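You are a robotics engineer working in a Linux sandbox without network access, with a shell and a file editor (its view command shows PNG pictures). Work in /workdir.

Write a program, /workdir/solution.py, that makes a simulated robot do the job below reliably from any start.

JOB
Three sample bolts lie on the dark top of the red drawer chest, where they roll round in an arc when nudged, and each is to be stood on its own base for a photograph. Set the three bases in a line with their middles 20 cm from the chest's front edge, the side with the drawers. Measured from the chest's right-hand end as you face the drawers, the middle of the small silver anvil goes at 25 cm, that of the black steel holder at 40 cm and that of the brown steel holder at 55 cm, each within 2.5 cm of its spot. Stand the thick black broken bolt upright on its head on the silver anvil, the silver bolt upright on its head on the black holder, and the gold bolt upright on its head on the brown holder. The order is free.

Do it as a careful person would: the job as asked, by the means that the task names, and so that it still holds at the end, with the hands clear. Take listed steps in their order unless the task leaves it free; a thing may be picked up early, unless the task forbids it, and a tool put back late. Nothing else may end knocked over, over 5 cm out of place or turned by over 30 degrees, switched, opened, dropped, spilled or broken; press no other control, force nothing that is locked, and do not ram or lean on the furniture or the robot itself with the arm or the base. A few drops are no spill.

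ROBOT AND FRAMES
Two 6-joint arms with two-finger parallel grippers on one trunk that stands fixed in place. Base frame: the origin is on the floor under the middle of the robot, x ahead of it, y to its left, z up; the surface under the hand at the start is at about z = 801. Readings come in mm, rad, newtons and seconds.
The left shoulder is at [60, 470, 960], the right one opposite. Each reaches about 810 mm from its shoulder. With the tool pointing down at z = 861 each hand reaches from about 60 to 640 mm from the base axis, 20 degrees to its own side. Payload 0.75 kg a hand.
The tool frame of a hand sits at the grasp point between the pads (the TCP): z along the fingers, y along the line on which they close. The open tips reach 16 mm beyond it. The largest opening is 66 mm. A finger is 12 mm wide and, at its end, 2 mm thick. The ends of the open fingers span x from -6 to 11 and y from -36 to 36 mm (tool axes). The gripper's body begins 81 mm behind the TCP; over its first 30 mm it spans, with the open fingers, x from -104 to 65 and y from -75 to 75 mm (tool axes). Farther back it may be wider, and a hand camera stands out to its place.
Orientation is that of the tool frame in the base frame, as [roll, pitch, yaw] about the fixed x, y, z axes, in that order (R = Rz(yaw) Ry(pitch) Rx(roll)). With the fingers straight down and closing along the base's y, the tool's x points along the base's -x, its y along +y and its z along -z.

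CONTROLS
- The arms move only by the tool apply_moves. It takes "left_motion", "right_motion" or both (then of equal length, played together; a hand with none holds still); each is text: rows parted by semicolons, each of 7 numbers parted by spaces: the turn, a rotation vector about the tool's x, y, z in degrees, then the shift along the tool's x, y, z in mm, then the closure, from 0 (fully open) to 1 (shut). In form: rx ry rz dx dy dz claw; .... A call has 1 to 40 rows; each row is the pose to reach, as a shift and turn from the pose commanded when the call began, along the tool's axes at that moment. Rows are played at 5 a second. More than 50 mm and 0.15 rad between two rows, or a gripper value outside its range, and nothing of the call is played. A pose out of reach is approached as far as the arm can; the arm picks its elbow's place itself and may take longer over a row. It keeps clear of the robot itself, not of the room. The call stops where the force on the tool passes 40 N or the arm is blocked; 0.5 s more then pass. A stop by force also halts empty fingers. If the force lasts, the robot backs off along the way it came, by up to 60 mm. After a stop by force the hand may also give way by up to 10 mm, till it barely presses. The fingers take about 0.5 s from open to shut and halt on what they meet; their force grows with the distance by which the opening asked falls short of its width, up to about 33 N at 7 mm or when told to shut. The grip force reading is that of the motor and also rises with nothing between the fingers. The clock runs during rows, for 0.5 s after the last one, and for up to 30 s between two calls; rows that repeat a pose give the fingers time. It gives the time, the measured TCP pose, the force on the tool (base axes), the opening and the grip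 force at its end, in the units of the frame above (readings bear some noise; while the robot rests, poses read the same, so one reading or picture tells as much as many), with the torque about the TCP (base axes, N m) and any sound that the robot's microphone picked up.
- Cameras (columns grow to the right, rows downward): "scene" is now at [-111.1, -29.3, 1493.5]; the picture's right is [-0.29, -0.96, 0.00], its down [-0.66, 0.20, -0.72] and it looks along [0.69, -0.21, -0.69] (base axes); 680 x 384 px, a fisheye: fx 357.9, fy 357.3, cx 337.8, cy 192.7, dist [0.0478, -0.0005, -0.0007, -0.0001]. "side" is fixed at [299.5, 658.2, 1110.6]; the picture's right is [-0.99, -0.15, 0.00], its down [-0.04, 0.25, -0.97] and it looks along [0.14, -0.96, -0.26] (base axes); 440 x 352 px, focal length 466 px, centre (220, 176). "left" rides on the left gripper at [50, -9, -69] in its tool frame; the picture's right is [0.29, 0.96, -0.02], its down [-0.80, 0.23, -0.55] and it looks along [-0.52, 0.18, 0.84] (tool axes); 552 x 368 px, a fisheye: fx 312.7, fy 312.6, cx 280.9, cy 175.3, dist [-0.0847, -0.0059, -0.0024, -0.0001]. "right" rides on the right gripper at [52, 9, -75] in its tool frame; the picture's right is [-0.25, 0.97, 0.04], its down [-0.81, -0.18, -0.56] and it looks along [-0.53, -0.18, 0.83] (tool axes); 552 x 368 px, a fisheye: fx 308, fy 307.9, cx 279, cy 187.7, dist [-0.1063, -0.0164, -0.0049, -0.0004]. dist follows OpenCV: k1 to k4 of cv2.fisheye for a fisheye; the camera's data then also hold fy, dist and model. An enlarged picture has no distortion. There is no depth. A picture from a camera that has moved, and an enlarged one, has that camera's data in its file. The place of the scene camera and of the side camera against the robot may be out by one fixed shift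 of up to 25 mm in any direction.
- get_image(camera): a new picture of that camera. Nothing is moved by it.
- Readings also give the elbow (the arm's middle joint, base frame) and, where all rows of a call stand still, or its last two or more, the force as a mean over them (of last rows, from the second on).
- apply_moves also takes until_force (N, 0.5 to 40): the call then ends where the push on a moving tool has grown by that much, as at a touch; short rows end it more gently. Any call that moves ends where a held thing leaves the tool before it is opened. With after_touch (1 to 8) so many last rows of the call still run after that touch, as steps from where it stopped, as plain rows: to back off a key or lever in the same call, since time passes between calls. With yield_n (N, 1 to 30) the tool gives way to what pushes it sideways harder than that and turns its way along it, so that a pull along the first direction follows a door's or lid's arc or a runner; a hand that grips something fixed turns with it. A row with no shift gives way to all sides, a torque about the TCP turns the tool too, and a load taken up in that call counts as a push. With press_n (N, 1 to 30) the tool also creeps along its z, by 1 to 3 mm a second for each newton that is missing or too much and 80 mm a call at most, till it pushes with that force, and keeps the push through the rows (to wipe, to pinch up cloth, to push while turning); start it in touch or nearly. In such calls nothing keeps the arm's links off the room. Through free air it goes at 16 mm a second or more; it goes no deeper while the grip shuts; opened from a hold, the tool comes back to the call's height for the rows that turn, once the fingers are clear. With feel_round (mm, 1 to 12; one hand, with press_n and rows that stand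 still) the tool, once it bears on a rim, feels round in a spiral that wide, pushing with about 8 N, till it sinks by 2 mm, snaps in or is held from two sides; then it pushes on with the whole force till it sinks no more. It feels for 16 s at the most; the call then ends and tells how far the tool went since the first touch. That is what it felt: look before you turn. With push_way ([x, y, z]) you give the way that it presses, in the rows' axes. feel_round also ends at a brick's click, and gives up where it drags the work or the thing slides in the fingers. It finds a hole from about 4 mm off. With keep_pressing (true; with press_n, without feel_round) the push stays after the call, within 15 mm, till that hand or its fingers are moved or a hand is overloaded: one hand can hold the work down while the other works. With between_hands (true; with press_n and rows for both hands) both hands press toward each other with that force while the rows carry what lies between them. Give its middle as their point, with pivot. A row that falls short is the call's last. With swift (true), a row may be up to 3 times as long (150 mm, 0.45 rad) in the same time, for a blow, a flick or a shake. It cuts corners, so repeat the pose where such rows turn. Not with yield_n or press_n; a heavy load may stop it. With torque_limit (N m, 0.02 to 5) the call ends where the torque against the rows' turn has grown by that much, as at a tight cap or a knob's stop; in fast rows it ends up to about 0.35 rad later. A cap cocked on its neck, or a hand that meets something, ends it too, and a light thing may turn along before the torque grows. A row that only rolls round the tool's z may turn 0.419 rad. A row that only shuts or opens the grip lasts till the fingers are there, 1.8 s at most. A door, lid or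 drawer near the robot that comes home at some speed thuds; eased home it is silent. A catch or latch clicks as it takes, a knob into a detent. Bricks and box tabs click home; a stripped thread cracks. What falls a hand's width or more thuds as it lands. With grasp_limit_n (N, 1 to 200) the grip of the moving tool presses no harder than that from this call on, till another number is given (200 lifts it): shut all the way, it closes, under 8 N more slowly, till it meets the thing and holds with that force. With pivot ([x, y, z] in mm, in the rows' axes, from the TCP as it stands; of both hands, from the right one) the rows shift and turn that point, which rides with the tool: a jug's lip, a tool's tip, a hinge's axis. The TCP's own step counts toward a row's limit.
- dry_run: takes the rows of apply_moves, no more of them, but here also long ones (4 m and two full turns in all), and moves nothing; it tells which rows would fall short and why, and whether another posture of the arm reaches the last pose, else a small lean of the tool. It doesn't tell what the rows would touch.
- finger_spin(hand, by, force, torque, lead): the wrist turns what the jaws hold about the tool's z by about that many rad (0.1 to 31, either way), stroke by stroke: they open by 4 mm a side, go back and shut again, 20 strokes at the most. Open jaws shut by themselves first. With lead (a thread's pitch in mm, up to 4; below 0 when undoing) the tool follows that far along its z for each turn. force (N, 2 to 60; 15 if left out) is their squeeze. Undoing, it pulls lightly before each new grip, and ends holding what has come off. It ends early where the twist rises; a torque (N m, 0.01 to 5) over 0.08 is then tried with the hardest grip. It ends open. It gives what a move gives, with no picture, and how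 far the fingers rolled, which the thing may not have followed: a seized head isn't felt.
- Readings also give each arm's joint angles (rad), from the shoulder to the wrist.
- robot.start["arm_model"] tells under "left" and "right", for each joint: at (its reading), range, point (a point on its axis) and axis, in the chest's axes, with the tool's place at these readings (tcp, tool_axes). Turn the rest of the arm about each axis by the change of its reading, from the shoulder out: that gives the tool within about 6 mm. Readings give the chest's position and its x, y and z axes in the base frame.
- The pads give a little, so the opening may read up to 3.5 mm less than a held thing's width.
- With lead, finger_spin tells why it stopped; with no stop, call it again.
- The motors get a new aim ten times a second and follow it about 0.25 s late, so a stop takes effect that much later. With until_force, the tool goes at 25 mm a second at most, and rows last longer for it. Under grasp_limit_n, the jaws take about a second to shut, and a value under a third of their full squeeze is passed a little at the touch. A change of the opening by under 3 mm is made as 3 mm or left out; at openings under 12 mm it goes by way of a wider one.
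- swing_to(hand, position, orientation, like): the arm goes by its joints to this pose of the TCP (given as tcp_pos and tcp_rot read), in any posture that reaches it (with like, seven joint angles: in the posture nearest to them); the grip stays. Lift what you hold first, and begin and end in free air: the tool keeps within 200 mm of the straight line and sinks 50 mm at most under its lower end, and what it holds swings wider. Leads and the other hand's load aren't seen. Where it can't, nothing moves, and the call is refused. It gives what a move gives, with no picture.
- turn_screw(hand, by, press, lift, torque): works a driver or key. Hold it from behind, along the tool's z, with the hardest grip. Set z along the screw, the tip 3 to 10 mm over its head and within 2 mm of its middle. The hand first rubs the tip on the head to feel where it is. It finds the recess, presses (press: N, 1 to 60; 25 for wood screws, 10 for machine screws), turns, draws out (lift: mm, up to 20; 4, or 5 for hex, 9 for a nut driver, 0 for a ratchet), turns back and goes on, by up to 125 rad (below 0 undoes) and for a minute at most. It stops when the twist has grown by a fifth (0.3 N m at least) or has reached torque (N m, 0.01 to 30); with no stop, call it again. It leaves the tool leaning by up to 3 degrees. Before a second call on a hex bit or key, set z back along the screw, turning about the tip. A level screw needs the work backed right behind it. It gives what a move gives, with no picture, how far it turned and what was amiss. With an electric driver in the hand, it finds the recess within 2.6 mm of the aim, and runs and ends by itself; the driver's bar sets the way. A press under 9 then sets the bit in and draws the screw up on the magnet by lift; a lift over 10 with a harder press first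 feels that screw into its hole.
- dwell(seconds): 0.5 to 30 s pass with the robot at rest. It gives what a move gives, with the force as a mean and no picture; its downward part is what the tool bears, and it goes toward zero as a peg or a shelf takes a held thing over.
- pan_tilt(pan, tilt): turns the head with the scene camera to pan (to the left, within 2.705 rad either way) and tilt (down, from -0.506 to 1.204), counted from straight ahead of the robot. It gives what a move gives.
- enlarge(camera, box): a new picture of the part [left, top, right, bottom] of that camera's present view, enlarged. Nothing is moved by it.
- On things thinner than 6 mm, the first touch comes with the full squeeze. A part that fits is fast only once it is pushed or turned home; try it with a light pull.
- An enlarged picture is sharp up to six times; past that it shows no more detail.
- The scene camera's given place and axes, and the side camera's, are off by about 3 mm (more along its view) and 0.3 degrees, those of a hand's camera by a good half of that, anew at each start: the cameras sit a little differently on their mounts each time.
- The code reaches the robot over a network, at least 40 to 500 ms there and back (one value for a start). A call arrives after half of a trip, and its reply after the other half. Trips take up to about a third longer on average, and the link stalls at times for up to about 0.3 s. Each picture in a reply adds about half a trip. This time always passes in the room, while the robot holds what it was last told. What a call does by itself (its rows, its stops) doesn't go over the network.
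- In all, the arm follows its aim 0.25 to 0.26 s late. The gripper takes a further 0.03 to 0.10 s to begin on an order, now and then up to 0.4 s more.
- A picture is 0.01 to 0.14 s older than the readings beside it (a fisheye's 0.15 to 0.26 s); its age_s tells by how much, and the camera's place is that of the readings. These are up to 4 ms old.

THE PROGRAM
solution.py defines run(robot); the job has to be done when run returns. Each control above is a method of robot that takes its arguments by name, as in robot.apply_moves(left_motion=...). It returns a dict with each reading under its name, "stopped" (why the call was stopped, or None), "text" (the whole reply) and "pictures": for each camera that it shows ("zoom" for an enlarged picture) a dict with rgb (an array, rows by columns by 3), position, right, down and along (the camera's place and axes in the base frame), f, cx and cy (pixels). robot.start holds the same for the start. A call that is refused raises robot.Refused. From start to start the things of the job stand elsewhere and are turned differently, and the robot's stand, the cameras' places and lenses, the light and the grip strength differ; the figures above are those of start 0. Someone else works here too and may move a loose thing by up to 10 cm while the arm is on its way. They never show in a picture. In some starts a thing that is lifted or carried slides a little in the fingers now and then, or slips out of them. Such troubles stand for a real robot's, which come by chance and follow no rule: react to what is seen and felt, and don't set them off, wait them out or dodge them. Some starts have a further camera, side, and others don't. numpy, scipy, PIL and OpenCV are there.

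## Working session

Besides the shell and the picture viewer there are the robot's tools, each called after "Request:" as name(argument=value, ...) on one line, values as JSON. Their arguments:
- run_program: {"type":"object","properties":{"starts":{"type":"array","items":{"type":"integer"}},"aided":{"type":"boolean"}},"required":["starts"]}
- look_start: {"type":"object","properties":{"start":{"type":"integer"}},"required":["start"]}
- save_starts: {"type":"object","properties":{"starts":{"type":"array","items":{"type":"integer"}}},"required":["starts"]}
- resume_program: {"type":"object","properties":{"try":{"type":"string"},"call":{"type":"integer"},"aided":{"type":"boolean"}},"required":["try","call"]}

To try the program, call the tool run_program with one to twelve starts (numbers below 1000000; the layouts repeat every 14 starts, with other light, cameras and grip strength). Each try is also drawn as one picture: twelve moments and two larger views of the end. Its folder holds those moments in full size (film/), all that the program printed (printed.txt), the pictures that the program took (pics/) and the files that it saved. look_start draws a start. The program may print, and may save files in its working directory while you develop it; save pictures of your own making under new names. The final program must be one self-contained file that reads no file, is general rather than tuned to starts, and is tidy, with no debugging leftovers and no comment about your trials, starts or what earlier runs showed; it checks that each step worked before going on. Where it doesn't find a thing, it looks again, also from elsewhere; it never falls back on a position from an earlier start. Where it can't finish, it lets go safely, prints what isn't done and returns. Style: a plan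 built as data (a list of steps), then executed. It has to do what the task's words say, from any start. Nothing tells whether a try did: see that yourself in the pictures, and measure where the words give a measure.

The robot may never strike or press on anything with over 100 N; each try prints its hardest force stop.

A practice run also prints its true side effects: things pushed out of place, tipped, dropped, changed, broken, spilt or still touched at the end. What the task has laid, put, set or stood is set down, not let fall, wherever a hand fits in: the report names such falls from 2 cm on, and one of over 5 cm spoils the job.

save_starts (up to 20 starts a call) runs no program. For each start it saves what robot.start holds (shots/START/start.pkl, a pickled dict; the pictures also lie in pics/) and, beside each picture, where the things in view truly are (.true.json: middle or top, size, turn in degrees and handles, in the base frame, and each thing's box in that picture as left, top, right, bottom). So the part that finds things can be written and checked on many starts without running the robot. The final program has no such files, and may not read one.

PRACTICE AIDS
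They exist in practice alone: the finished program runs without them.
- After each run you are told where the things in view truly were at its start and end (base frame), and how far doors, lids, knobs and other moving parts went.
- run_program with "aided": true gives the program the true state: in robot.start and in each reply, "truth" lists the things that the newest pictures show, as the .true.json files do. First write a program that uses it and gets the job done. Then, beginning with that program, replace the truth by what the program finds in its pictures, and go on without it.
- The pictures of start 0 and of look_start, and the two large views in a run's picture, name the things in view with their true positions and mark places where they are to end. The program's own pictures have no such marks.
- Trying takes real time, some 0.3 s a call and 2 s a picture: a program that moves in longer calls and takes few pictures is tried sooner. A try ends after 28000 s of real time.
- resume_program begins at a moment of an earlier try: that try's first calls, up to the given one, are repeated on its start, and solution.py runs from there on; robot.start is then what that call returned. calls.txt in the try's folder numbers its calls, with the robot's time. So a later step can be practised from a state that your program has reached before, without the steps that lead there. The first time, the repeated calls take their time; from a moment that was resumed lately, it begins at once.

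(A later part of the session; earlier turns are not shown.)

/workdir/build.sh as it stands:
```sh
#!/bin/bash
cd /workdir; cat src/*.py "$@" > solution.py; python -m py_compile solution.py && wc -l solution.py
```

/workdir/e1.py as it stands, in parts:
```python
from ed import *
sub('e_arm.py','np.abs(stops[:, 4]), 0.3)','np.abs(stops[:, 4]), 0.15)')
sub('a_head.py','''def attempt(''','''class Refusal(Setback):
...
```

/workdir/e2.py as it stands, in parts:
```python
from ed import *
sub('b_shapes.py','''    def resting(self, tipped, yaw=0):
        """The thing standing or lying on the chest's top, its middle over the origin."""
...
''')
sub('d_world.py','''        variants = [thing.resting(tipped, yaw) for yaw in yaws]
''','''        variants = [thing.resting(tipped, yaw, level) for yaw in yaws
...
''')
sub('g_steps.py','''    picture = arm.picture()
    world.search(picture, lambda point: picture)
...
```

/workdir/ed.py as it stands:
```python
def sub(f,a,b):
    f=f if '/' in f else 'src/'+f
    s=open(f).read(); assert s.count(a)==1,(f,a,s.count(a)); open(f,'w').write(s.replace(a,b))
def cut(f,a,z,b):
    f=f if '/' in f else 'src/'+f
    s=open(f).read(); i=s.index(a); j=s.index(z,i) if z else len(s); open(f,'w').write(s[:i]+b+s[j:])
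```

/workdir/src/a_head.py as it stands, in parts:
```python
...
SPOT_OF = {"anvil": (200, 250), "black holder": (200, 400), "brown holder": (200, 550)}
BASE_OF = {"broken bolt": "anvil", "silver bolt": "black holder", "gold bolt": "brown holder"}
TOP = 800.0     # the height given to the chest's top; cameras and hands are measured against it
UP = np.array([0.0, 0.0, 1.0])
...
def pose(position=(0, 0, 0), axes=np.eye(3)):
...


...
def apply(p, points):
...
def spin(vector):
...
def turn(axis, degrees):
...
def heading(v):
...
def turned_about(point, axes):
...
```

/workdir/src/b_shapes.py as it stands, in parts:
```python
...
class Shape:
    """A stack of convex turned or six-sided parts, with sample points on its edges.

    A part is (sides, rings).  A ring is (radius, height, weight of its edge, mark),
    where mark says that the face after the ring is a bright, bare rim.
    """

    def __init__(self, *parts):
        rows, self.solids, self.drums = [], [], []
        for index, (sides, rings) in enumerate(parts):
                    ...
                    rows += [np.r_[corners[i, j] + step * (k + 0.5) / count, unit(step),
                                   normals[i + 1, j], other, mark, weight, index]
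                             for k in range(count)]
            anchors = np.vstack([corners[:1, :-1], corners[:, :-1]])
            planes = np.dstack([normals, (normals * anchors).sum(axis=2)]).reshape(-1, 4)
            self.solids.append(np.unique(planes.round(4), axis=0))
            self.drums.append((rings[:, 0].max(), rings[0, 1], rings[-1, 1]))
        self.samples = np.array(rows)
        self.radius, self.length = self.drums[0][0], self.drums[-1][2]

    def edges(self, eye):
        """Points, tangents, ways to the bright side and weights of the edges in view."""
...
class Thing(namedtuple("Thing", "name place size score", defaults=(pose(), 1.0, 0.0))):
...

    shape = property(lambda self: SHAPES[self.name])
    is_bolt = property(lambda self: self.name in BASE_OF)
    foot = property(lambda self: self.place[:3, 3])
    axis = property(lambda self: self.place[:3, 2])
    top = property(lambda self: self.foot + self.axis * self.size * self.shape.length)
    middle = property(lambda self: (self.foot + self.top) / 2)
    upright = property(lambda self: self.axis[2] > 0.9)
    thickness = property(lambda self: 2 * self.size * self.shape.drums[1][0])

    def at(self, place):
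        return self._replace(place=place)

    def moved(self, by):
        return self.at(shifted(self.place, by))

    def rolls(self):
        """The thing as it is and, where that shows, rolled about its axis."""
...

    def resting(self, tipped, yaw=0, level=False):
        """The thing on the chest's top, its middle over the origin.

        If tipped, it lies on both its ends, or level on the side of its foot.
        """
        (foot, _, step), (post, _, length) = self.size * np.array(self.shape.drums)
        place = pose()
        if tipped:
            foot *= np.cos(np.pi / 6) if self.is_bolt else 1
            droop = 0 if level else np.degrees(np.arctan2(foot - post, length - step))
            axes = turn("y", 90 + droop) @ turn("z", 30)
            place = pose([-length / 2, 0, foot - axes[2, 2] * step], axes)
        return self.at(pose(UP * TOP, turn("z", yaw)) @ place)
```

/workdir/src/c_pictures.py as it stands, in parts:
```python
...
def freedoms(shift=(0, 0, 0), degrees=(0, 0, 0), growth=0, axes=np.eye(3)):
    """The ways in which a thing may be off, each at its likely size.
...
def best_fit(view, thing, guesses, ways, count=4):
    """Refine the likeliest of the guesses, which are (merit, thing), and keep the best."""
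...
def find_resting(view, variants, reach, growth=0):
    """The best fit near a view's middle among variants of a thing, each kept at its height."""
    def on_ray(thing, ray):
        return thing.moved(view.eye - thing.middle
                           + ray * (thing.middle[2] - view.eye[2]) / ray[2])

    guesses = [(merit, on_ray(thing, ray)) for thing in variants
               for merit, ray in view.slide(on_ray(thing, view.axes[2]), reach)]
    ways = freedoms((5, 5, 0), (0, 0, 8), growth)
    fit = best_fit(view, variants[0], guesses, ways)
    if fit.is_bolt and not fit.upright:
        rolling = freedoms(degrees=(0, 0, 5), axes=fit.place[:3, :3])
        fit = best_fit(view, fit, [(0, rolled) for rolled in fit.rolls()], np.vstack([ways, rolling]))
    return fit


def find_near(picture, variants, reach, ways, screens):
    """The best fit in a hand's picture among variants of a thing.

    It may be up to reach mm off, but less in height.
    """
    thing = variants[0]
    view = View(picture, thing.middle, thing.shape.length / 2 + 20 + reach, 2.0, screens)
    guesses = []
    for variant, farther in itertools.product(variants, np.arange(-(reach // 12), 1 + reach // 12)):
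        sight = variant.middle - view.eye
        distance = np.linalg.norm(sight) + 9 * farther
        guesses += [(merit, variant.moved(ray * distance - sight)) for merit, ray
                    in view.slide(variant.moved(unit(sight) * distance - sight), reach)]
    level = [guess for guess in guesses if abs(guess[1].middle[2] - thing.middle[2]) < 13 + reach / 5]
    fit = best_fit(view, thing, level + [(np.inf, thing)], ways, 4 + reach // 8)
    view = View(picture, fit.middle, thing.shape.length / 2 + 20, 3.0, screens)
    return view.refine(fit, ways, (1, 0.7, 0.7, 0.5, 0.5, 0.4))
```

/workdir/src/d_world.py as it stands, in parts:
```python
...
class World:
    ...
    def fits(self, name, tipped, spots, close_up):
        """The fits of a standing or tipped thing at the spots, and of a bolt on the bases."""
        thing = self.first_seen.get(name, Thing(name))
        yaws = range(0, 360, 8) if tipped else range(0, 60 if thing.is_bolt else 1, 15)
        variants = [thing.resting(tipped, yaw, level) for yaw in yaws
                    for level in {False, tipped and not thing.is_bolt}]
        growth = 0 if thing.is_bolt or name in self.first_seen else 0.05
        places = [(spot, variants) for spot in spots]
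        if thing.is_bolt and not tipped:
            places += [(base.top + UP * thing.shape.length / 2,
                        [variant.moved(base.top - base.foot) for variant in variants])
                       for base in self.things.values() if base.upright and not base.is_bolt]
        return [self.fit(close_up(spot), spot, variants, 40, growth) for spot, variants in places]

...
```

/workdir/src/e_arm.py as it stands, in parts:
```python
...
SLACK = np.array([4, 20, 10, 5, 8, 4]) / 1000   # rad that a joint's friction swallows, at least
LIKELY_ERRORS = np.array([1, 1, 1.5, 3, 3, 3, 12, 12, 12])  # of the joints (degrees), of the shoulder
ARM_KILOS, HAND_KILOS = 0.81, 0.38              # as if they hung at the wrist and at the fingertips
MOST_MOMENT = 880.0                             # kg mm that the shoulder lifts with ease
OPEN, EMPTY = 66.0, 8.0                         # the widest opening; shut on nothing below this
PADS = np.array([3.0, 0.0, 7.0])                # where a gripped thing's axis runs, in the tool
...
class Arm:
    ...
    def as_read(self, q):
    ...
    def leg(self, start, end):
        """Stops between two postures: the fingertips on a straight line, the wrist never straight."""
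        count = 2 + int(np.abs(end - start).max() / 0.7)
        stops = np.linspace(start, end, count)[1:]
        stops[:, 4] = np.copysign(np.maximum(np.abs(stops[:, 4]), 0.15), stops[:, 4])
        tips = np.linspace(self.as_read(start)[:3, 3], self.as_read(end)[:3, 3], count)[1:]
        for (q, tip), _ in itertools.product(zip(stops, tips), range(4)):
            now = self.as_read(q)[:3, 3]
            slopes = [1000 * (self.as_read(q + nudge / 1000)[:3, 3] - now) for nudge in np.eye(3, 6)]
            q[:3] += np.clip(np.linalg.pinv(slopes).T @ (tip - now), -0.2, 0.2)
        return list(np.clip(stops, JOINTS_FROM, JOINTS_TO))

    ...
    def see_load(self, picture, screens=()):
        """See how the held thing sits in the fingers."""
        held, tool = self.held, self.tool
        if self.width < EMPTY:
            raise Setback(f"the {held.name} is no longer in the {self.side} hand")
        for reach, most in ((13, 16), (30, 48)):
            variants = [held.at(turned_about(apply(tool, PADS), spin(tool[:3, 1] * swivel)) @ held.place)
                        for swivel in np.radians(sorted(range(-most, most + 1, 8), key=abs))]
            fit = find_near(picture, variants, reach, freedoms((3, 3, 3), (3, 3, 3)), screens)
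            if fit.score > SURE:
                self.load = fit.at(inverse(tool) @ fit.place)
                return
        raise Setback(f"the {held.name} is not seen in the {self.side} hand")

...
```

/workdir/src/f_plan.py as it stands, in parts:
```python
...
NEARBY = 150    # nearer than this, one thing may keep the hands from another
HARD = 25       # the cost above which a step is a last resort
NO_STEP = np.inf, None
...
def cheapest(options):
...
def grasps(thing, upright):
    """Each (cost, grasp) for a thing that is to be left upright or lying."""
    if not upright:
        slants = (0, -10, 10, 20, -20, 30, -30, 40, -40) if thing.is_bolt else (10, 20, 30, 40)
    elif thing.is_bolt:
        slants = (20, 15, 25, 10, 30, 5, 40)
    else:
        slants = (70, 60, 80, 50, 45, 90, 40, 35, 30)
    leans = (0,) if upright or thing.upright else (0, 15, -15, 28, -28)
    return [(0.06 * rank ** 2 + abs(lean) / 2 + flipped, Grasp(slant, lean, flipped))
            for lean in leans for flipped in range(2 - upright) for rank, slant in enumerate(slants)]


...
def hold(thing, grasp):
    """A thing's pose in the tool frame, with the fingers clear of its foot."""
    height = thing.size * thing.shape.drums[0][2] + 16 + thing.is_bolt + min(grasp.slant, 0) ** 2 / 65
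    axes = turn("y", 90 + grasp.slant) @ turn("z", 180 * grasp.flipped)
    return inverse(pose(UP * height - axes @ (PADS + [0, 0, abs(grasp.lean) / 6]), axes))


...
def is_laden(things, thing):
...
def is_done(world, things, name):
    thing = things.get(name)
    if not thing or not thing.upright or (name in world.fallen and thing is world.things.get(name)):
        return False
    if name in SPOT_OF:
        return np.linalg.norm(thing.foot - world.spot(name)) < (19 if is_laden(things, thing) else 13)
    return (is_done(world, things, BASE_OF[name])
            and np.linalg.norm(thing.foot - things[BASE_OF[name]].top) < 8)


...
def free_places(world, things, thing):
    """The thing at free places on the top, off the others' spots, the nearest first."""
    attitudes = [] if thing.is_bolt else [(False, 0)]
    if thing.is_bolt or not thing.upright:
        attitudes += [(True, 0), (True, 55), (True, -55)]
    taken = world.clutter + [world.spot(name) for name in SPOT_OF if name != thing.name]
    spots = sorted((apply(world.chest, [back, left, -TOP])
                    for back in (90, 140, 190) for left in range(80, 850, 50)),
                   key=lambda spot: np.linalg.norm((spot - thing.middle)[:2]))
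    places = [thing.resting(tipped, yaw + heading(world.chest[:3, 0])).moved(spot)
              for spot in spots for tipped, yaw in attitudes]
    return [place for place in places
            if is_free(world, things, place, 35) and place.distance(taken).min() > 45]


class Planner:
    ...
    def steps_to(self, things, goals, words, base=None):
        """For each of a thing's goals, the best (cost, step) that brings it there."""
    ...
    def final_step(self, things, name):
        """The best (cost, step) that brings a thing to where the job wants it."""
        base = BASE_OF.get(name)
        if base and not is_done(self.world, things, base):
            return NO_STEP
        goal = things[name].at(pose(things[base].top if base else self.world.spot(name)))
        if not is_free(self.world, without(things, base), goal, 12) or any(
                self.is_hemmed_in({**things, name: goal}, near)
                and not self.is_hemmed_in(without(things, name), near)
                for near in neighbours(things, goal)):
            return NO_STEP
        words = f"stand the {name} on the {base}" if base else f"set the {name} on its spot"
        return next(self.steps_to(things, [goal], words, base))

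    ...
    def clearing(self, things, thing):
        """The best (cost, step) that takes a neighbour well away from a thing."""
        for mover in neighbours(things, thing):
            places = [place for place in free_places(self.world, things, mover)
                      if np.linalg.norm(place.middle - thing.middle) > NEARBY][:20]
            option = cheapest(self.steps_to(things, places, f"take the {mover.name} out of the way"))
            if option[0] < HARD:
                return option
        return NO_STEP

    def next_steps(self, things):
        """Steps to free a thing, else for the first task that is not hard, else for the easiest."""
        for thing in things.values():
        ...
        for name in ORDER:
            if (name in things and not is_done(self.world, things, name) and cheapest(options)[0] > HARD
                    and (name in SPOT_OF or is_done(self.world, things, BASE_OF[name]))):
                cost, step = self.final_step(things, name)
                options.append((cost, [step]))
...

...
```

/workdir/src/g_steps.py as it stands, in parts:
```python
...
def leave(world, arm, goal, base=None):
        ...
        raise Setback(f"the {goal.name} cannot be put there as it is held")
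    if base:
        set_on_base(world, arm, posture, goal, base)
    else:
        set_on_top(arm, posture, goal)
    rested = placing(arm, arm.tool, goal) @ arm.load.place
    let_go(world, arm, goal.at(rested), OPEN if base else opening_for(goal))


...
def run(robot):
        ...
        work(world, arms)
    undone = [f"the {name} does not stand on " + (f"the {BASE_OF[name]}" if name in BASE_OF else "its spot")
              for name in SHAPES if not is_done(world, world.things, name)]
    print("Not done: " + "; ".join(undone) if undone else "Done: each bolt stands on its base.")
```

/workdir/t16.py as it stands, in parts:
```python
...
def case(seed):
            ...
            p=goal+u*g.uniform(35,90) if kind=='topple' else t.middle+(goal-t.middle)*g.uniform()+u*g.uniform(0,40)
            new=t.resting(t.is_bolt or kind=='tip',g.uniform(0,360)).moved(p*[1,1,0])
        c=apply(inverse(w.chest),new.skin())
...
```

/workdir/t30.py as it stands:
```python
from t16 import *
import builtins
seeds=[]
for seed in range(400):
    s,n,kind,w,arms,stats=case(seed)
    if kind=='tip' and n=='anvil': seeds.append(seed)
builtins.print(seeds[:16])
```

```bash
cd /workdir && cat > e3.py <<'EOF'
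from ed import *
sub('b_shapes.py','''        self.radius, self.length = self.drums[0][0], self.drums[-1][2]
''','''        (radius, _, self.foot_height), (self.post_radius, _, self.length) = self.drums
        self.foot_radius = radius * np.cos(np.pi / parts[0][0])
        self.lying_tilt = 90 + np.degrees(np.arctan2(self.foot_radius - self.post_radius,
                                                     self.length - self.foot_height))
''')
sub('b_shapes.py','''"""A stack of convex turned or six-sided parts, with sample points on its edges.''',
 '''"""A foot and a post, each convex and turned or six-sided, with sample points on the edges.''')
sub('b_shapes.py','2 * self.size * self.shape.drums[1][0]','2 * self.size * self.shape.post_radius')
cut('b_shapes.py','    def resting(self',None,'''    def resting(self, tilt, yaw):
        """The thing on the chest's top, its middle over the origin; at tilt 0 it stands."""
        shape, axes = self.shape, turn("y", tilt) @ turn("z", 30)
        out, _, up = self.size * axes[:, 2]
        foot = [-out * shape.length / 2, 0,
                out * shape.foot_radius - min(up, 0) * shape.foot_height]
        return self.at(pose(UP * TOP, turn("z", yaw)) @ pose(foot, axes))
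''')
sub('d_world.py','''        yaws = range(0, 360, 8) if tipped else range(0, 60 if thing.is_bolt else 1, 15)
        variants = [thing.resting(tipped, yaw, level) for yaw in yaws
                    for level in {False, tipped and not thing.is_bolt}]
''','''        if tipped:
            tilts = [thing.shape.lying_tilt] + ([] if thing.is_bolt else [90])
            variants = [thing.resting(tilt, yaw) for tilt in tilts for yaw in range(0, 360, 8)]
        else:
            variants = [thing.resting(0, yaw) for yaw in range(0, 60 if thing.is_bolt else 1, 15)]
''')
sub('f_plan.py','''    attitudes = [] if thing.is_bolt else [(False, 0)]
    if thing.is_bolt or not thing.upright:
        attitudes += [(True, 0), (True, 55), (True, -55)]
''','''    if thing.is_bolt:
        attitudes = [(thing.shape.lying_tilt, yaw) for yaw in (0, 55, -55)]
    else:
        attitudes = [(0 if thing.upright else RIGHTING, 0)]
''')
sub('f_plan.py','''    places = [thing.resting(tipped, yaw + heading(world.chest[:3, 0])).moved(spot)
              for spot in spots for tipped, yaw in attitudes]
''','''    places = [thing.resting(tilt, yaw + heading(world.chest[:3, 0])).moved(spot)
              for spot in spots for tilt, yaw in attitudes]
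''')
sub('f_plan.py','''HARD = 25 ''','''RIGHTING = 25   # a base let go at this tilt rocks onto its foot
HARD = 25 ''')
sub('f_plan.py','''        slants = (0, -10, 10, 20, -20, 30, -30, 40, -40) if thing.is_bolt else (10, 20, 30, 40)
    elif thing.is_bolt:
        slants = (20, 15, 25, 10, 30, 5, 40)
''','''        slants = (0, -10, 10, 20, -20, 30, -30, 40, -40)
    elif thing.is_bolt or not thing.upright:
        slants = (20, 15, 25, 10, 30, 5, 40)
''')
# line lengths
sub('c_pictures.py','''        rolling = freedoms(degrees=(0, 0, 5), axes=fit.place[:3, :3])
        fit = best_fit(view, fit, [(0, rolled) for rolled in fit.rolls()], np.vstack([ways, rolling]))
''','''        ways = np.vstack([ways, freedoms(degrees=(0, 0, 5), axes=fit.place[:3, :3])])
        fit = best_fit(view, fit, [(0, rolled) for rolled in fit.rolls()], ways)
''')
sub('c_pictures.py','''    level = [guess for guess in guesses if abs(guess[1].middle[2] - thing.middle[2]) < 13 + reach / 5]
''','''    level = [(merit, guess) for merit, guess in guesses
             if abs(guess.middle[2] - thing.middle[2]) < 13 + reach / 5]
''')
sub('e_arm.py','''LIKELY_ERRORS = np.array([1, 1, 1.5, 3, 3, 3, 12, 12, 12])  # of the joints (degrees), of the shoulder
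''','''LIKELY_ERRORS = np.array([1, 1, 1.5, 3, 3, 3, 12, 12, 12])  # joints (degrees), shoulder (mm)
''')
sub('e_arm.py','''"""Stops between two postures: the fingertips on a straight line, the wrist never straight."""''',
 '''"""Stops between two postures, with the fingertips on a line and the wrist always bent."""''')
sub('e_arm.py','''            slopes = [1000 * (self.as_read(q + nudge / 1000)[:3, 3] - now) for nudge in np.eye(3, 6)]
''','''            slopes = [1000 * (self.as_read(q + nudge)[:3, 3] - now)
                      for nudge in np.eye(3, 6) / 1000]
''')
sub('e_arm.py','''        held, tool = self.held, self.tool
        if self.width < EMPTY:''','''        held, tool, pads = self.held, self.tool, apply(self.tool, PADS)
        if self.width < EMPTY:''')
sub('e_arm.py','''held.at(turned_about(apply(tool, PADS), spin(''','''held.at(turned_about(pads, spin(''')
sub('f_plan.py','''            for lean in leans for flipped in range(2 - upright) for rank, slant in enumerate(slants)]
''','''            for lean in leans for flipped in ((False,) if upright else (False, True))
            for rank, slant in enumerate(slants)]
''')
sub('f_plan.py','''    height = thing.size * thing.shape.drums[0][2] + 16 + thing.is_bolt + min(grasp.slant, 0) ** 2 / 65
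''','''    clearance = (17 if thing.is_bolt else 16) + min(grasp.slant, 0) ** 2 / 65
    height = thing.size * thing.shape.foot_height + clearance
''')
sub('f_plan.py','''        return np.linalg.norm(thing.foot - world.spot(name)) < (19 if is_laden(things, thing) else 13)
''','''        tolerance = 19 if is_laden(things, thing) else 13
        return np.linalg.norm(thing.foot - world.spot(name)) < tolerance
''')
sub('f_plan.py','''            option = cheapest(self.steps_to(things, places, f"take the {mover.name} out of the way"))
''','''            words = f"take the {mover.name} out of the way"
            option = cheapest(self.steps_to(things, places, words))
''')
sub('f_plan.py','''            if (name in things and not is_done(self.world, things, name) and cheapest(options)[0] > HARD
                    and (name in SPOT_OF or is_done(self.world, things, BASE_OF[name]))):
''','''            is_due = (name in things and not is_done(self.world, things, name)
                      and (name in SPOT_OF or is_done(self.world, things, BASE_OF[name])))
            if is_due and cheapest(options)[0] > HARD:
''')
sub('g_steps.py','''    undone = [f"the {name} does not stand on " + (f"the {BASE_OF[name]}" if name in BASE_OF else "its spot")
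''','''    undone = [f"the {name} does not stand on its {'base' if name in BASE_OF else 'spot'}"
''')
sub('./t16.py',"t.resting(t.is_bolt or kind=='tip',","t.resting(t.shape.lying_tilt*(t.is_bolt or kind=='tip'),")
EOF
python e3.py; awk 'length>100{print FILENAME":"FNR": "length": "$0}' src/*.py; ./build.sh; sed -i "s/and n=='anvil'//; s/:16/:30/" t30.py; S=$(python t30.py); timeout 560 python t16.py "$S"
```

```text
1536 solution.py
4 4 anvil tip [199 244] hd -141 gap 102 3s m:anvil(5,0,False) ok 
5 5 anvil tip [246 140] hd 19 gap 43 0s  UNDONE ['anvil', 'broke'] 
10 10 anvil tip [209 244] hd -175 gap 114 6s m:anvil(15,0,False) ok 
14 17 black tip [165 463] hd -129 gap 147 25s m:black(20,0,False) m:brown(60,0,False) m:gold (-10,0,False) ok 
17 2 anvil tip [224 169] hd 77 gap 43 6s m:anvil(10,0,False) ok 
21 6 brown tip [206 587] hd -133 gap 79 1s  UNDONE ['brown', 'gold '] 
23 8 black tip [171 498] hd -125 gap 128 13s  UNDONE ['black', 'brown', 'silve', 'gold '] 
27 12 black tip [180 493] hd -25 gap 148 10s  UNDONE ['black', 'silve'] 
37 7 black tip [253 492] hd 115 gap 75 8s m:black(30,0,False) ok 
42 12 black tip [171 423] hd 34 gap 107 2s  UNDONE ['black', 'silve'] 
47 2 black tip [250 393] hd -12 gap 77 1s  UNDONE ['black', 'silve'] 
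50 5 anvil tip [259 124] hd 85 gap 56 6s m:anvil(15,0,False) ok 
57 12 black tip [184 417] hd 142 gap 105 14s m:black(25,0,False) ok 
74 17 brown tip [190 587] hd -157 gap 75 13s m:brown(20,0,False) m:gold (-10,0,False) ok 
77 2 black tip [259 393] hd 115 gap 68 2s m:brown(70,0,False) ok 
79 4 black tip [203 406] hd 31 gap 98 9s m:gold (-10,0,False) UNDONE ['black', 'silve'] 
82 7 anvil tip [247  58] hd 147 gap 51 4s m:anvil(5,0,False) ok 
96 6 anvil tip [211 155] hd -169 gap 34 0s  UNDONE ['anvil', 'broke'] 
97 7 black tip [200 477] hd 65 gap 130 15s  UNDONE ['black', 'brown', 'silve', 'gold '] 
100 10 anvil tip [227 203] hd -9 gap 85 0s  UNDONE ['anvil', 'broke'] 
101 11 brown tip [201 597] hd 106 gap 79 13s m:brown(20,0,False) ok 
104 17 anvil tip [235 109] hd 135 gap 37 1s  UNDONE ['anvil', 'broke'] 
108 3 black tip [163 507] hd 86 gap 147 11s  UNDONE ['black', 'brown', 'silve', 'gold '] 
114 9 black tip [247 442] hd -141 gap 76 2s  UNDONE ['black', 'silve'] 
117 12 black tip [201 448] hd -175 gap 128 11s m:black(15,0,False) ok 
120 0 brown tip [296 618] hd -152 gap 31 8s m:brown(25,0,False) ok 
123 3 black tip [181 507] hd 63 gap 143 11s  UNDONE ['black', 'brown', 'silve', 'gold '] 
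134 17 anvil tip [190 167] hd 109 gap 31 4s m:anvil(15,0,False) ok 
144 9 brown tip [257 655] hd 106 gap 66 7s m:brown(20,0,False) ok 
147 12 black tip [198 412] hd -81 gap 105 9s m:black(25,0,False) ok 
```

```bash
cd /workdir && cat > e4.py <<'EOF'
from ed import *
sub('f_plan.py','''    if thing.is_bolt:
        attitudes = [(thing.shape.lying_tilt, yaw) for yaw in (0, 55, -55)]
    else:
        attitudes = [(0 if thing.upright else RIGHTING, 0)]
''','''    attitudes = [(0, 0)]
    if thing.is_bolt or not thing.upright:
        attitudes = [(thing.shape.lying_tilt, yaw) for yaw in (0, 55, -55)]
''')
sub('f_plan.py','''        slants = (0, -10, 10, 20, -20, 30, -30, 40, -40)
''','''        slants = (0, -10, 10, 20, -20, 30, -30, 40, -40) if thing.is_bolt else (10, 20, 0, 30, 40)
''')
sub('f_plan.py','''        goal = things[name].at(pose(things[base].top if base else self.world.spot(name)))
''','''        if base:
            goal = things[name].at(pose(things[base].top))
        else:
            goal = things[name].resting(0 if things[name].upright else RIGHTING, 0)
            goal = goal.moved((self.world.spot(name) - goal.foot) * [1, 1, 0])
''')
EOF
python e4.py; awk 'length>100{print FILENAME":"FNR": "length": "$0}' src/*.py; ./build.sh; S=$(python t30.py); timeout 560 python t16.py "$S"
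```

```text
1539 solution.py
4 4 anvil tip [199 244] hd -141 gap 102 4s m:anvil(0,0,False) ok 
5 5 anvil tip [246 140] hd 19 gap 43 0s  UNDONE ['anvil', 'broke'] 
10 10 anvil tip [209 244] hd -175 gap 114 1s  ok 
14 17 black tip [165 463] hd -129 gap 147 22s m:brown(60,0,False) m:gold (-10,0,False) ok 
17 2 anvil tip [224 169] hd 77 gap 43 1s  ok 
21 6 brown tip [206 587] hd -133 gap 79 14s m:brown(0,15,False) ok 
23 8 black tip [171 498] hd -125 gap 128 7s m:black(10,0,True) ok 
27 12 black tip [180 493] hd -25 gap 148 7s m:black(0,28,False) ok 
37 7 black tip [253 492] hd 115 gap 75 7s  ok 
42 12 black tip [171 423] hd 34 gap 107 104s m:black(0,-28,False) m:silve(-30,0,False) ok 
47 2 black tip [250 393] hd -12 gap 77 32s m:black(0,15,True) m:silve(-30,0,False) ok 
50 5 anvil tip [259 124] hd 85 gap 56 4s  ok 
57 12 black tip [184 417] hd 142 gap 105 6s  ok 
74 17 brown tip [190 587] hd -157 gap 75 11s m:gold (-10,0,False) ok 
77 2 black tip [259 393] hd 115 gap 68 9s m:brown(70,0,False) ok 
79 4 black tip [203 406] hd 31 gap 98 11s m:gold (-10,0,False) UNDONE ['black', 'silve'] 
82 7 anvil tip [247  58] hd 147 gap 51 5s m:anvil(0,0,False) ok 
96 6 anvil tip [211 155] hd -169 gap 34 6s m:anvil(0,0,True) ok 
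97 7 black tip [200 477] hd 65 gap 130 23s m:black(10,-28,False) ok 
100 10 anvil tip [227 203] hd -9 gap 85 4s m:anvil(0,28,True) ok 
101 11 brown tip [201 597] hd 106 gap 79 7s  ok 
104 17 anvil tip [235 109] hd 135 gap 37 7s m:broke(0,0,False) ok 
108 3 black tip [163 507] hd 86 gap 147 21s m:black(0,-15,False) m:brown(60,0,False) ok 
114 9 black tip [247 442] hd -141 gap 76 4s m:black(20,0,True) ok 
117 12 black tip [201 448] hd -175 gap 128 3s  ok 
120 0 brown tip [296 618] hd -152 gap 31 7s  ok 
123 3 black tip [181 507] hd 63 gap 143 20s m:black(0,-28,False) m:brown(60,0,False) ok 
134 17 anvil tip [190 167] hd 109 gap 31 0s  ok 
144 9 brown tip [257 655] hd 106 gap 66 4s  ok 
147 12 black tip [198 412] hd -81 gap 105 3s  ok 
```

```bash
cd /workdir && timeout 500 python sim.py | cut -c1-150; ./build.sh debug_tail.py; grep -nE "43[67]\.[0-9]" runs/020_start38/calls.txt | cut -c1-100 | head -5; grep -nE " 490\.[0-9]" runs/020_start40/calls.txt | cut -c1-100| head -5
```

```text
0 3.3 sink 6 46 {'black': 30, 'brown': 30, 'gold ': 55, 'silve': 63, 'anvil': 30, 'broke': 60}
1 7.7 sink 6 43 {'black': 30, 'brown': 30, 'gold ': 55, 'silve': 63, 'anvil': 30, 'broke': 61}
2 2.8 sink 5 44 {'black': 30, 'brown': 30, 'gold ': 55, 'silve': 63, 'anvil': 30, 'broke': 63}
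3 16.6 sink 5 49 {'black': 30, 'brown': 50, 'gold ': 56, 'silve': 65, 'anvil': 30, 'broke': 58}
4 11.1 sink 7 50 {'black': 30, 'brown': 30, 'gold ': 55, 'silve': 63, 'anvil': 30, 'broke': 62}
5 7.0 sink 6 48 {'black': 30, 'brown': 30, 'gold ': 54, 'silve': 61, 'anvil': 30, 'broke': 63}
6 2.5 sink 6 43 {'black': 30, 'brown': 30, 'gold ': 54, 'silve': 62, 'anvil': 30, 'broke': 60}
7 8.8 sink 5 49 {'black': 30, 'brown': 30, 'gold ': 54, 'silve': 62, 'anvil': 30, 'broke': 61}
8 3.4 sink 6 46 {'black': 30, 'brown': 30, 'gold ': 53, 'silve': 61, 'anvil': 30, 'broke': 62}
9 3.4 sink 5 43 {'black': 30, 'brown': 30, 'gold ': 55, 'silve': 63, 'anvil': 30, 'broke': 57}
10 10.3 sink 7 45 {'black': 30, 'brown': 30, 'gold ': 55, 'silve': 64, 'anvil': 30, 'broke': 59}
11 9.7 sink 5 45 {'black': 30, 'brown': 30, 'gold ': 55, 'silve': 63, 'anvil': 30, 'broke': 57}
12 3.8 sink 5 49 {'black': 30, 'brown': 30, 'gold ': 53, 'silve': 61, 'anvil': 30, 'broke': 58}
13 7.4 sink 6 46 {'black': 30, 'brown': 30, 'gold ': 55, 'silve': 63, 'anvil': 30, 'broke': 58}
17 20.7 sink 6 52 {'black': 30, 'brown': 50, 'gold ': 56, 'silve': 64, 'anvil': 30, 'broke': 58}
1635 solution.py
397:397 436.1 s swing_to
398:398 437.7 s swing_to
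399:399 437.7 s enlarge
458:458 490.8 s swing_to
459:459 490.8 s enlarge
```

Request:
resume_program(try="020_start38", call=398)

```text
start 38: the program ran to its end; ended at 1069 s after 237 calls; force stops 0; side effects: spare anvil tipped; picture: runs/021_start38/film.png
truly, at the start (base frame, mm): threaded bolt holder middle [592.0, 34.0, 824.0], turned -104.0 degrees; fixture chest top top [413.0, 399.0, 799.0], turned -84.0 degrees; m-twenty hex bolt middle [428.0, -224.0, 812.0], turned -84.0 degrees; small spare anvil middle [564.0, -303.0, 821.0], turned -56.0 degrees; broken bolt middle [474.0, -400.0, 815.0], turned -84.0 degrees; threaded bolt holder middle [473.0, 122.0, 820.0], turned 87.0 degrees; m-twenty hex bolt middle [401.0, 196.0, 812.0], turned -84.0 degrees; impact record sheet middle [381.0, 596.0, 800.0], its own corners [[282.0, 444.0, 800.0], [492.0, 452.0, 799.0], [480.0, 749.0, 800.0], [270.0, 740.0, 800.0]], 100% lying open; m-twelve wedges drawer middle [328.0, 616.0, 680.0], slid to 0.0 (shut 0.0, open 240.0); m-sixteen washer middle [640.0, -238.0, 801.0], turned -82.0 degrees; m-twenty wedges drawer middle [396.0, -282.0, 680.0], slid to 31.4 (shut 0.0, open 240.0); wedge test plate middle [402.0, -287.0, 654.0], turned -84.0 degrees; wedge test plate middle [383.0, -170.0, 653.0], turned -84.0 degrees; wedge test plate middle [410.0, -398.0, 656.0], turned -84.0 degrees; wiping rag middle [334.0, 1042.0, 803.0], its own corners [[232.0, 1144.0, 803.0], [249.0, 928.0, 803.0], [429.0, 941.0, 803.0], [411.0, 1157.0, 803.0]], 100% lying open; cloth tray middle [332.0, 1044.0, 809.0], turned -84.0 degrees
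truly, at the end (base frame, mm): threaded bolt holder middle [500.0, -93.0, 824.0], turned -115.0 degrees; fixture chest top top [413.0, 399.0, 799.0], turned -84.0 degrees; m-twenty hex bolt middle [500.0, -94.0, 884.0], turned -50.0 degrees; small spare anvil middle [530.0, -249.0, 816.0], turned -9.0 degrees; broken bolt middle [474.0, -400.0, 815.0], turned -84.0 degrees; threaded bolt holder middle [481.0, 52.0, 820.0], turned 93.0 degrees; m-twenty hex bolt middle [481.0, 51.0, 877.0], turned -130.0 degrees; impact record sheet middle [381.0, 596.0, 800.0], its own corners [[282.0, 444.0, 800.0], [492.0, 452.0, 799.0], [480.0, 749.0, 800.0], [270.0, 740.0, 800.0]], 100% lying open; m-twelve wedges drawer middle [328.0, 616.0, 680.0], slid to 0.0 (shut 0.0, open 240.0); wedge test plate middle [410.0, -398.0, 656.0], turned -84.0 degrees; m-twenty wedges drawer middle [396.0, -282.0, 680.0], slid to 31.4 (shut 0.0, open 240.0); wedge test plate middle [402.0, -287.0, 654.0], turned -84.0 degrees
truly, parts that move: m-twelve wedges drawer slides from 0 (shut) to 240 (open) mm: 0 at the start, 0 to 0 on the way, 0 at the end; m-twenty wedges drawer slides from 0 (shut) to 240 (open) mm: 31.4 at the start, 31.4 to 31.4 on the way, 31.4 at the end; m-sixteen wedges drawer slides from 0 (shut) to 240 (open) mm: 0 at the start, 0 to 0 on the way, 0 at the end; m-twenty holders drawer slides from 0 (shut) to 240 (open) mm: 0 at the start, 0 to 0 on the way, 0 at the end; m-sixteen holders drawer slides from 0 (shut) to 240 (open) mm: 0 at the start, 0 to 0 on the way, 0 at the end; m-sixteen washers drawer slides from 0 (shut) to 240 (open) mm: 0 at the start, 0 to 0 on the way, 0 at the end
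calls 237 t 1067 real 1828 take brown holder out of way|brown holder has been moved|take brown holder out of way|brown holder has been moved|take brown holder out of way|brown holder has been moved|take brown holder out of way|brown holder has been moved|take brown holder out of way|brown holder has been moved|take brown holder out of way|brown holder has been moved|take brown holder out of way|brown holder has been moved|take brown holder out of way|brown holder has been moved|take brown holder out of way|brown holder has been moved|take brown holder out of way|brown holder has been moved|take brown holder out of way|brown holder has been moved|take brown holder out of way|brown holder has been moved|take brown holder out of way
```

Request:
resume_program(try="020_start40", call=458)

```text
start 40: the program ran to its end; ended at 5026 s after 4069 calls; force stops 0; side effects: spare anvil tipped; threaded bolt holder was let fall 5 cm into its place; picture: runs/022_start40/film.png
truly, at the start (base frame, mm): threaded bolt holder middle [471.0, 15.0, 815.0], turned 89.0 degrees; fixture chest top top [452.0, 421.0, 791.0], turned -89.0 degrees; m-twenty hex bolt middle [404.0, -199.0, 804.0], turned -89.0 degrees; small spare anvil middle [588.0, -357.0, 813.0], turned -41.0 degrees; broken bolt middle [433.0, -379.0, 807.0], turned -89.0 degrees; threaded bolt holder middle [601.0, 196.0, 811.0], turned 100.0 degrees; m-twenty hex bolt middle [420.0, 221.0, 804.0], turned -89.0 degrees; m-sixteen washer middle [564.0, -226.0, 793.0], turned -53.0 degrees; m-sixteen wedges drawer middle [394.0, 195.0, 673.0], slid to 0.0 (shut 0.0, open 240.0); m-twenty wedges drawer middle [369.0, -255.0, 673.0], slid to 29.1 (shut 0.0, open 240.0); wedge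 test plate middle [375.0, -260.0, 646.0], turned -89.0 degrees; wedge test plate middle [368.0, -142.0, 645.0], turned -89.0 degrees; wedge test plate middle [372.0, -372.0, 648.0], turned -89.0 degrees
truly, at the end (base frame, mm): threaded bolt holder middle [490.0, -78.0, 815.0], turned 80.0 degrees; fixture chest top top [452.0, 421.0, 791.0], turned -89.0 degrees; m-twenty hex bolt middle [489.0, -78.0, 874.0], turned -37.0 degrees; small spare anvil middle [444.0, -256.0, 811.0], turned -90.0 degrees; broken bolt middle [433.0, -379.0, 807.0], turned -89.0 degrees; threaded bolt holder middle [496.0, 38.0, 811.0], turned -68.0 degrees; m-twenty hex bolt middle [372.0, 199.0, 804.0], turned -81.0 degrees; impact record sheet middle [440.0, 621.0, 792.0], its own corners [[326.0, 479.0, 792.0], [536.0, 467.0, 792.0], [553.0, 763.0, 792.0], [343.0, 775.0, 792.0]], 100% lying open; m-twelve wedges drawer middle [389.0, 645.0, 673.0], slid to 0.0 (shut 0.0, open 240.0); wedge test plate middle [372.0, -372.0, 648.0], turned -89.0 degrees; m-twenty wedges drawer middle [369.0, -255.0, 673.0], slid to 29.1 (shut 0.0, open 240.0); m-sixteen washer middle [564.0, -226.0, 793.0], turned -53.0 degrees
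truly, parts that move: m-sixteen wedges drawer slides from 0 (shut) to 240 (open) mm: 0 at the start, 0 to 0 on the way, 0 at the end; m-twenty wedges drawer slides from 0 (shut) to 240 (open) mm: 29.1 at the start, 29.1 to 29.1 on the way, 29.1 at the end; m-twelve wedges drawer slides from 0 (shut) to 240 (open) mm: 0 at the start, 0 to 0 on the way, 0 at the end; m-sixteen holders drawer slides from 0 (shut) to 240 (open) mm: 0 at the start, 0 to 0 on the way, 0 at the end; m-sixteen washers drawer slides from 0 (shut) to 240 (open) mm: 46.9 at the start, 46.9 to 46.9 on the way, 46.9 at the end; m-twenty holders drawer slides from 0 (shut) to 240 (open) mm: 0 at the start, 0 to 0 on the way, 0 at the end; m-twelve holders drawer slides from 0 (shut) to 240 (open) mm: 0 at the start, 0 to 0 on the way, 0 at the end
calls 4068 t 5024 real 7280 take brown holder out of way|gold bolt is not where plan expects it|take gold bolt out of way|left hand does not get to gold bolt|take gold bolt out of way|take brown holder out of way|take brown holder out of way|take brown holder out of way
```

```bash
cd /workdir && W=260 ./lg 021_start38 0 560 'scene#|survey|##|still|fit#' | head -50; echo ======; W=260 ./lg 022_start40 0 9999 'survey|##' | head -70
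```

```text
441.4 scene#2 anvil quick 0.13 False [103 107 0]
441.4 scene#3 anvil quick 0.15 False [103 107 0]
441.4 scene#4 anvil quick 0.34 False [198 404 0]
441.4 scene#5 anvil quick 0.20 False [205 249 0]
441.4 scene#6 anvil quick 0.42 False [218 548 0]
441.4 scene#7 anvil quick 0.30 False [230 395 0]
441.4 scene#8 anvil quick 0.31 False [244 392 0]
441.4 scene#9 anvil quick 0.17 False [308 253 0]
441.4 scene#10 black holder quick 0.09 False [117 97 0]
441.4 scene#11 black holder quick 0.09 False [116 97 0]
441.4 scene#12 black holder quick 0.53 False [201 402 0]
441.4 scene#13 black holder quick 0.12 False [201 261 0]
441.4 scene#14 black holder quick 0.42 False [196 548 0]
441.4 scene#15 black holder quick 0.52 False [201 402 0]
441.4 scene#16 black holder quick 0.17 False [254 397 0]
441.4 scene#17 black holder quick 0.14 False [277 262 0]
441.4 scene#18 brown holder quick 0.08 False [119 98 0]
441.4 scene#19 brown holder quick 0.09 False [119 98 0]
441.4 scene#20 brown holder quick 0.34 False [206 401 0]
441.4 scene#21 brown holder quick 0.12 False [210 249 0]
441.4 scene#22 brown holder quick 0.60 False [200 548 0]
441.4 scene#23 brown holder quick 0.33 False [206 401 0]
441.4 scene#24 brown holder quick 0.14 False [270 400 0]
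441.4 scene#25 brown holder quick 0.09 False [287 258 0]
441.4 scene#26 broken bolt lying 0.61 True [98 100 19]
441.4 scene#27 broken bolt lying 0.60 True [98 100 19]
441.4 scene#28 broken bolt up 0.33 False [237 550 0]
441.4 scene#29 broken bolt up 0.37 False [247 393 0]
441.4 scene#30 broken bolt up 0.35 False [247 390 0]
441.4 scene#31 silver bolt lying 0.39 False [233 547 16]
441.4 scene#32 silver bolt lying 0.41 True [229 393 16]
441.4 scene#33 silver bolt lying 0.41 True [230 393 16]
441.4 scene#34 silver bolt lying 0.34 False [322 247 16]
441.4 scene#35 silver bolt up 0.49 False [235 548 0]
441.4 scene#36 silver bolt up 0.42 True [246 392 0]
441.4 scene#37 silver bolt up 0.43 True [246 392 0]
441.4 scene#38 gold bolt lying 0.39 True [233 547 16]
441.4 scene#39 gold bolt lying 0.41 False [229 393 16]
441.4 scene#40 gold bolt lying 0.41 False [230 393 16]
441.4 scene#41 gold bolt lying 0.34 False [322 247 16]
441.4 scene#42 gold bolt up 0.49 True [235 548 0]
441.4 scene#43 gold bolt up 0.42 False [246 392 0]
441.4 scene#44 gold bolt up 0.43 False [246 392 0]
441.4 scene#45 anvil lying 0.39 False [195 405 20]
441.4 scene#46 anvil lying 0.60 True [214 264 26]
441.4 scene#47 anvil lying 0.51 False [214 548 20]
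441.4 scene#48 anvil lying 0.38 False [195 405 20]
441.4 scene#49 black holder lying 0.49 True [179 407 26]
441.4 scene#50 black holder lying 0.50 False [188 548 26]
441.4 scene#51 black holder lying 0.48 True [179 407 26]
======
494.5 survey anvil 0.53 [132 224 20] black 0.54 [180 404 26] broke 0.62 [98 100 19] gold 0.47 [239 552 0] silve 0.42 [242 396 0] missing {'brown holder'}
518.9 ## take the brown holder out of the way
601.0 survey anvil 0.50 [132 224 20] black 0.55 [180 404 26] broke 0.60 [98 100 19] brown 0.62 [95 477 0] d[4.7 -2.4 -0.] gold 0.66 [94 477 39] d[-143.3 -77.1 38.5] silve 0.50 [228 397 0] d[-14. 1.5 0.] missing set()
601.0 ## the gold bolt is not where the plan expects it
601.0 survey anvil 0.48 [132 224 20] black 0.56 [180 404 26] broke 0.60 [98 100 19] brown 0.75 [94 477 0] gold 0.67 [94 477 39] silve 0.50 [228 397 0] missing set()
601.0 ## take the gold bolt out of the way
658.0 ## the left hand does not get to the gold bolt
664.7 survey anvil 0.51 [132 224 20] black 0.56 [180 404 26] broke 0.60 [98 101 19] brown 0.75 [94 477 0] gold 0.66 [94 477 39] silve 0.50 [228 397 0] missing set()
664.7 ## take the gold bolt out of the way
749.6 survey anvil 0.50 [132 224 20] black 0.56 [180 404 26] broke 0.60 [98 101 19] brown 0.73 [94 477 0] gold 0.65 [51 680 16] d[-3.2 -0.1 0.] silve 0.51 [228 398 0] missing set()
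749.6 ## take the brown holder out of the way
793.5 survey anvil 0.49 [132 224 20] black 0.55 [180 404 26] broke 0.60 [98 100 19] brown 0.72 [92 530 0] d[2.3 0.4 0.] gold 0.64 [51 680 16] silve 0.50 [228 397 0] missing set()
793.5 ## set the brown holder on its spot
837.3 survey anvil 0.48 [132 224 20] black 0.56 [180 404 26] broke 0.60 [98 100 19] brown 0.71 [201 550 0] gold 0.65 [51 680 16] silve 0.52 [228 398 0] missing set()
837.3 ## take the brown holder out of the way
877.6 survey anvil 0.49 [132 224 20] black 0.57 [180 404 26] broke 0.59 [98 100 19] brown 0.72 [191 578 0] d[0.8 -2.1 0.] gold 0.64 [51 680 16] silve 0.51 [228 398 0] missing set()
877.6 ## set the brown holder on its spot
920.3 survey anvil 0.48 [132 224 20] black 0.56 [180 404 26] broke 0.60 [98 100 19] brown 0.70 [202 549 0] d[1.8 -0.9 0.] gold 0.64 [51 680 16] silve 0.51 [228 398 0] missing set()
920.3 ## take the brown holder out of the way
961.3 survey anvil 0.49 [132 224 20] black 0.56 [180 404 26] broke 0.59 [98 100 19] brown 0.71 [191 578 0] d[0.8 -1.9 0.] gold 0.64 [51 680 16] silve 0.51 [228 398 0] missing set()
961.3 ## set the brown holder on its spot
1003.9 survey anvil 0.49 [132 224 20] black 0.55 [180 404 26] broke 0.62 [98 101 19] brown 0.71 [201 550 0] gold 0.63 [51 680 16] silve 0.50 [228 397 0] missing set()
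1003.9 ## take the brown holder out of the way
1045.3 survey anvil 0.50 [132 224 20] black 0.56 [180 404 26] broke 0.61 [98 100 19] brown 0.72 [191 578 0] d[0.7 -1.8 0.] gold 0.64 [51 680 16] silve 0.50 [228 397 0] missing set()
1045.3 ## set the brown holder on its spot
1089.4 survey anvil 0.49 [132 224 20] black 0.55 [180 404 26] broke 0.61 [98 100 19] brown 0.71 [202 549 0] d[1.9 -0.7 0.] gold 0.64 [51 680 16] silve 0.51 [228 397 0] missing set()
1089.4 ## take the brown holder out of the way
1130.9 survey anvil 0.50 [132 224 20] black 0.56 [180 404 26] broke 0.60 [98 100 19] brown 0.72 [191 579 0] d[1. -1.3 0.] gold 0.64 [51 680 16] silve 0.51 [228 398 0] missing set()
1130.9 ## set the brown holder on its spot
1172.8 survey anvil 0.49 [132 224 20] black 0.56 [180 404 26] broke 0.60 [98 100 19] brown 0.71 [203 549 0] d[2.6 -0.6 0.] gold 0.64 [51 680 16] silve 0.51 [228 398 0] missing set()
1172.8 ## take the brown holder out of the way
1214.8 survey anvil 0.49 [132 224 20] black 0.56 [180 404 26] broke 0.60 [98 100 19] brown 0.72 [191 579 0] gold 0.64 [51 680 16] silve 0.50 [228 398 0] missing set()
1214.8 ## set the brown holder on its spot
1256.2 survey anvil 0.49 [132 224 20] black 0.57 [180 404 26] broke 0.61 [98 100 19] brown 0.71 [202 549 0] d[2.3 -0.9 0.] gold 0.64 [51 680 16] silve 0.51 [228 398 0] missing set()
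1256.2 ## take the brown holder out of the way
1298.0 survey anvil 0.50 [132 224 20] black 0.56 [180 404 26] broke 0.59 [98 100 19] brown 0.72 [190 579 0] gold 0.64 [51 680 16] silve 0.50 [228 398 0] missing set()
1298.0 ## set the brown holder on its spot
1339.3 survey anvil 0.49 [132 224 20] black 0.56 [180 404 26] broke 0.60 [98 100 19] brown 0.71 [202 548 0] d[1.6 -1.5 0.] gold 0.64 [51 680 16] silve 0.50 [228 398 0] missing set()
1339.3 ## take the brown holder out of the way
1381.3 survey anvil 0.48 [132 224 20] black 0.56 [180 404 26] broke 0.60 [98 100 19] brown 0.72 [191 579 0] d[0.8 -1.4 0.] gold 0.63 [51 680 16] silve 0.51 [228 398 0] missing set()
1381.3 survey anvil 0.49 [132 224 20] black 0.56 [180 404 26] broke 0.60 [98 100 19] brown 0.72 [191 579 0] gold 0.64 [51 680 16] silve 0.51 [228 397 0] missing set()
1381.3 ## set the brown holder on its spot
1454.3 survey anvil 0.50 [132 224 20] black 0.56 [180 404 26] broke 0.60 [98 100 19] brown 0.71 [202 549 0] d[1.7 -0.6 0.] gold 0.64 [51 680 16] silve 0.52 [228 398 0] missing set()
1454.3 ## take the brown holder out of the way
1496.8 survey anvil 0.49 [132 224 20] black 0.55 [180 404 26] broke 0.61 [98 100 19] brown 0.72 [192 576 0] d[1.8 -3.7 0.] gold 0.64 [51 680 16] silve 0.49 [228 398 0] missing set()
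1496.8 ## set the brown holder on its spot
1517.1 ## the left arm stopped: stopped in row 4 (left hand): the held thing left the tool; the commanded pose is now the measured one
1524.2 survey anvil 0.49 [132 224 20] black 0.56 [180 404 26] broke 0.60 [98 100 19] brown 0.71 [189 574 0] gold 0.66 [51 680 16] silve 0.51 [228 398 0] missing set()
1524.2 ## set the brown holder on its spot
1604.7 survey anvil 0.48 [132 224 20] black 0.56 [180 404 26] broke 0.60 [98 100 19] brown 0.71 [201 549 0] d[0.9 -1.4 0.] gold 0.63 [51 680 16] silve 0.52 [228 398 0] missing set()
1604.7 ## take the brown holder out of the way
1645.8 survey anvil 0.49 [132 224 20] black 0.56 [180 404 26] broke 0.60 [98 100 19] brown 0.71 [190 580 0] gold 0.64 [51 680 16] silve 0.51 [228 398 0] missing set()
1645.8 ## set the brown holder on its spot
1690.0 survey anvil 0.48 [132 224 20] black 0.55 [180 404 26] broke 0.59 [98 100 19] brown 0.71 [202 549 0] d[1.5 -0.6 0.] gold 0.64 [51 680 16] silve 0.50 [228 398 0] missing set()
1690.0 ## take the brown holder out of the way
1710.5 ## the left arm stopped: stopped in row 4 (left hand): the held thing left the tool; the commanded pose is now the measured one
1717.9 survey anvil 0.48 [132 224 20] black 0.55 [180 404 26] broke 0.61 [98 100 19] brown 0.71 [201 548 0] gold 0.64 [51 680 16] silve 0.51 [228 398 0] missing set()
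1717.9 ## take the brown holder out of the way
1790.8 survey anvil 0.50 [132 224 20] black 0.56 [180 404 26] broke 0.60 [98 100 19] brown 0.72 [192 579 0] d[2.1 -0.8 0.] gold 0.65 [51 680 16] silve 0.51 [228 398 0] missing set()
1790.8 ## set the brown holder on its spot
1832.3 survey anvil 0.48 [132 224 20] black 0.56 [180 404 26] broke 0.59 [98 100 19] brown 0.71 [201 548 0] d[1.3 -1.6 0.] gold 0.63 [51 680 16] silve 0.50 [228 398 0] missing set()
1832.3 ## take the brown holder out of the way
1874.5 survey anvil 0.50 [132 224 20] black 0.56 [180 404 26] broke 0.60 [98 100 19] brown 0.72 [190 578 0] d[0.1 -1.8 0.] gold 0.64 [51 680 16] silve 0.50 [228 398 0] missing set()
1874.5 ## set the brown holder on its spot
1897.3 ## the left arm stopped: stopped (left hand): the held thing left the tool; the commanded pose is now the measured one
1904.5 survey anvil 0.49 [132 224 20] black 0.56 [180 404 26] broke 0.60 [98 100 19] brown 0.72 [196 573 0] gold 0.64 [51 680 16] silve 0.49 [228 397 0] missing set()
1904.5 ## set the brown holder on its spot
1977.7 survey anvil 0.50 [132 224 20] black 0.56 [180 404 26] broke 0.60 [98 100 19] brown 0.72 [201 549 0] d[1.4 -0.8 0.] gold 0.64 [51 680 16] silve 0.51 [228 398 0] missing set()
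1977.7 ## take the brown holder out of the way
2021.1 survey anvil 0.50 [132 224 20] black 0.56 [180 404 26] broke 0.60 [98 100 19] brown 0.72 [191 579 0] gold 0.64 [51 680 16] silve 0.51 [228 398 0] missing set()
```

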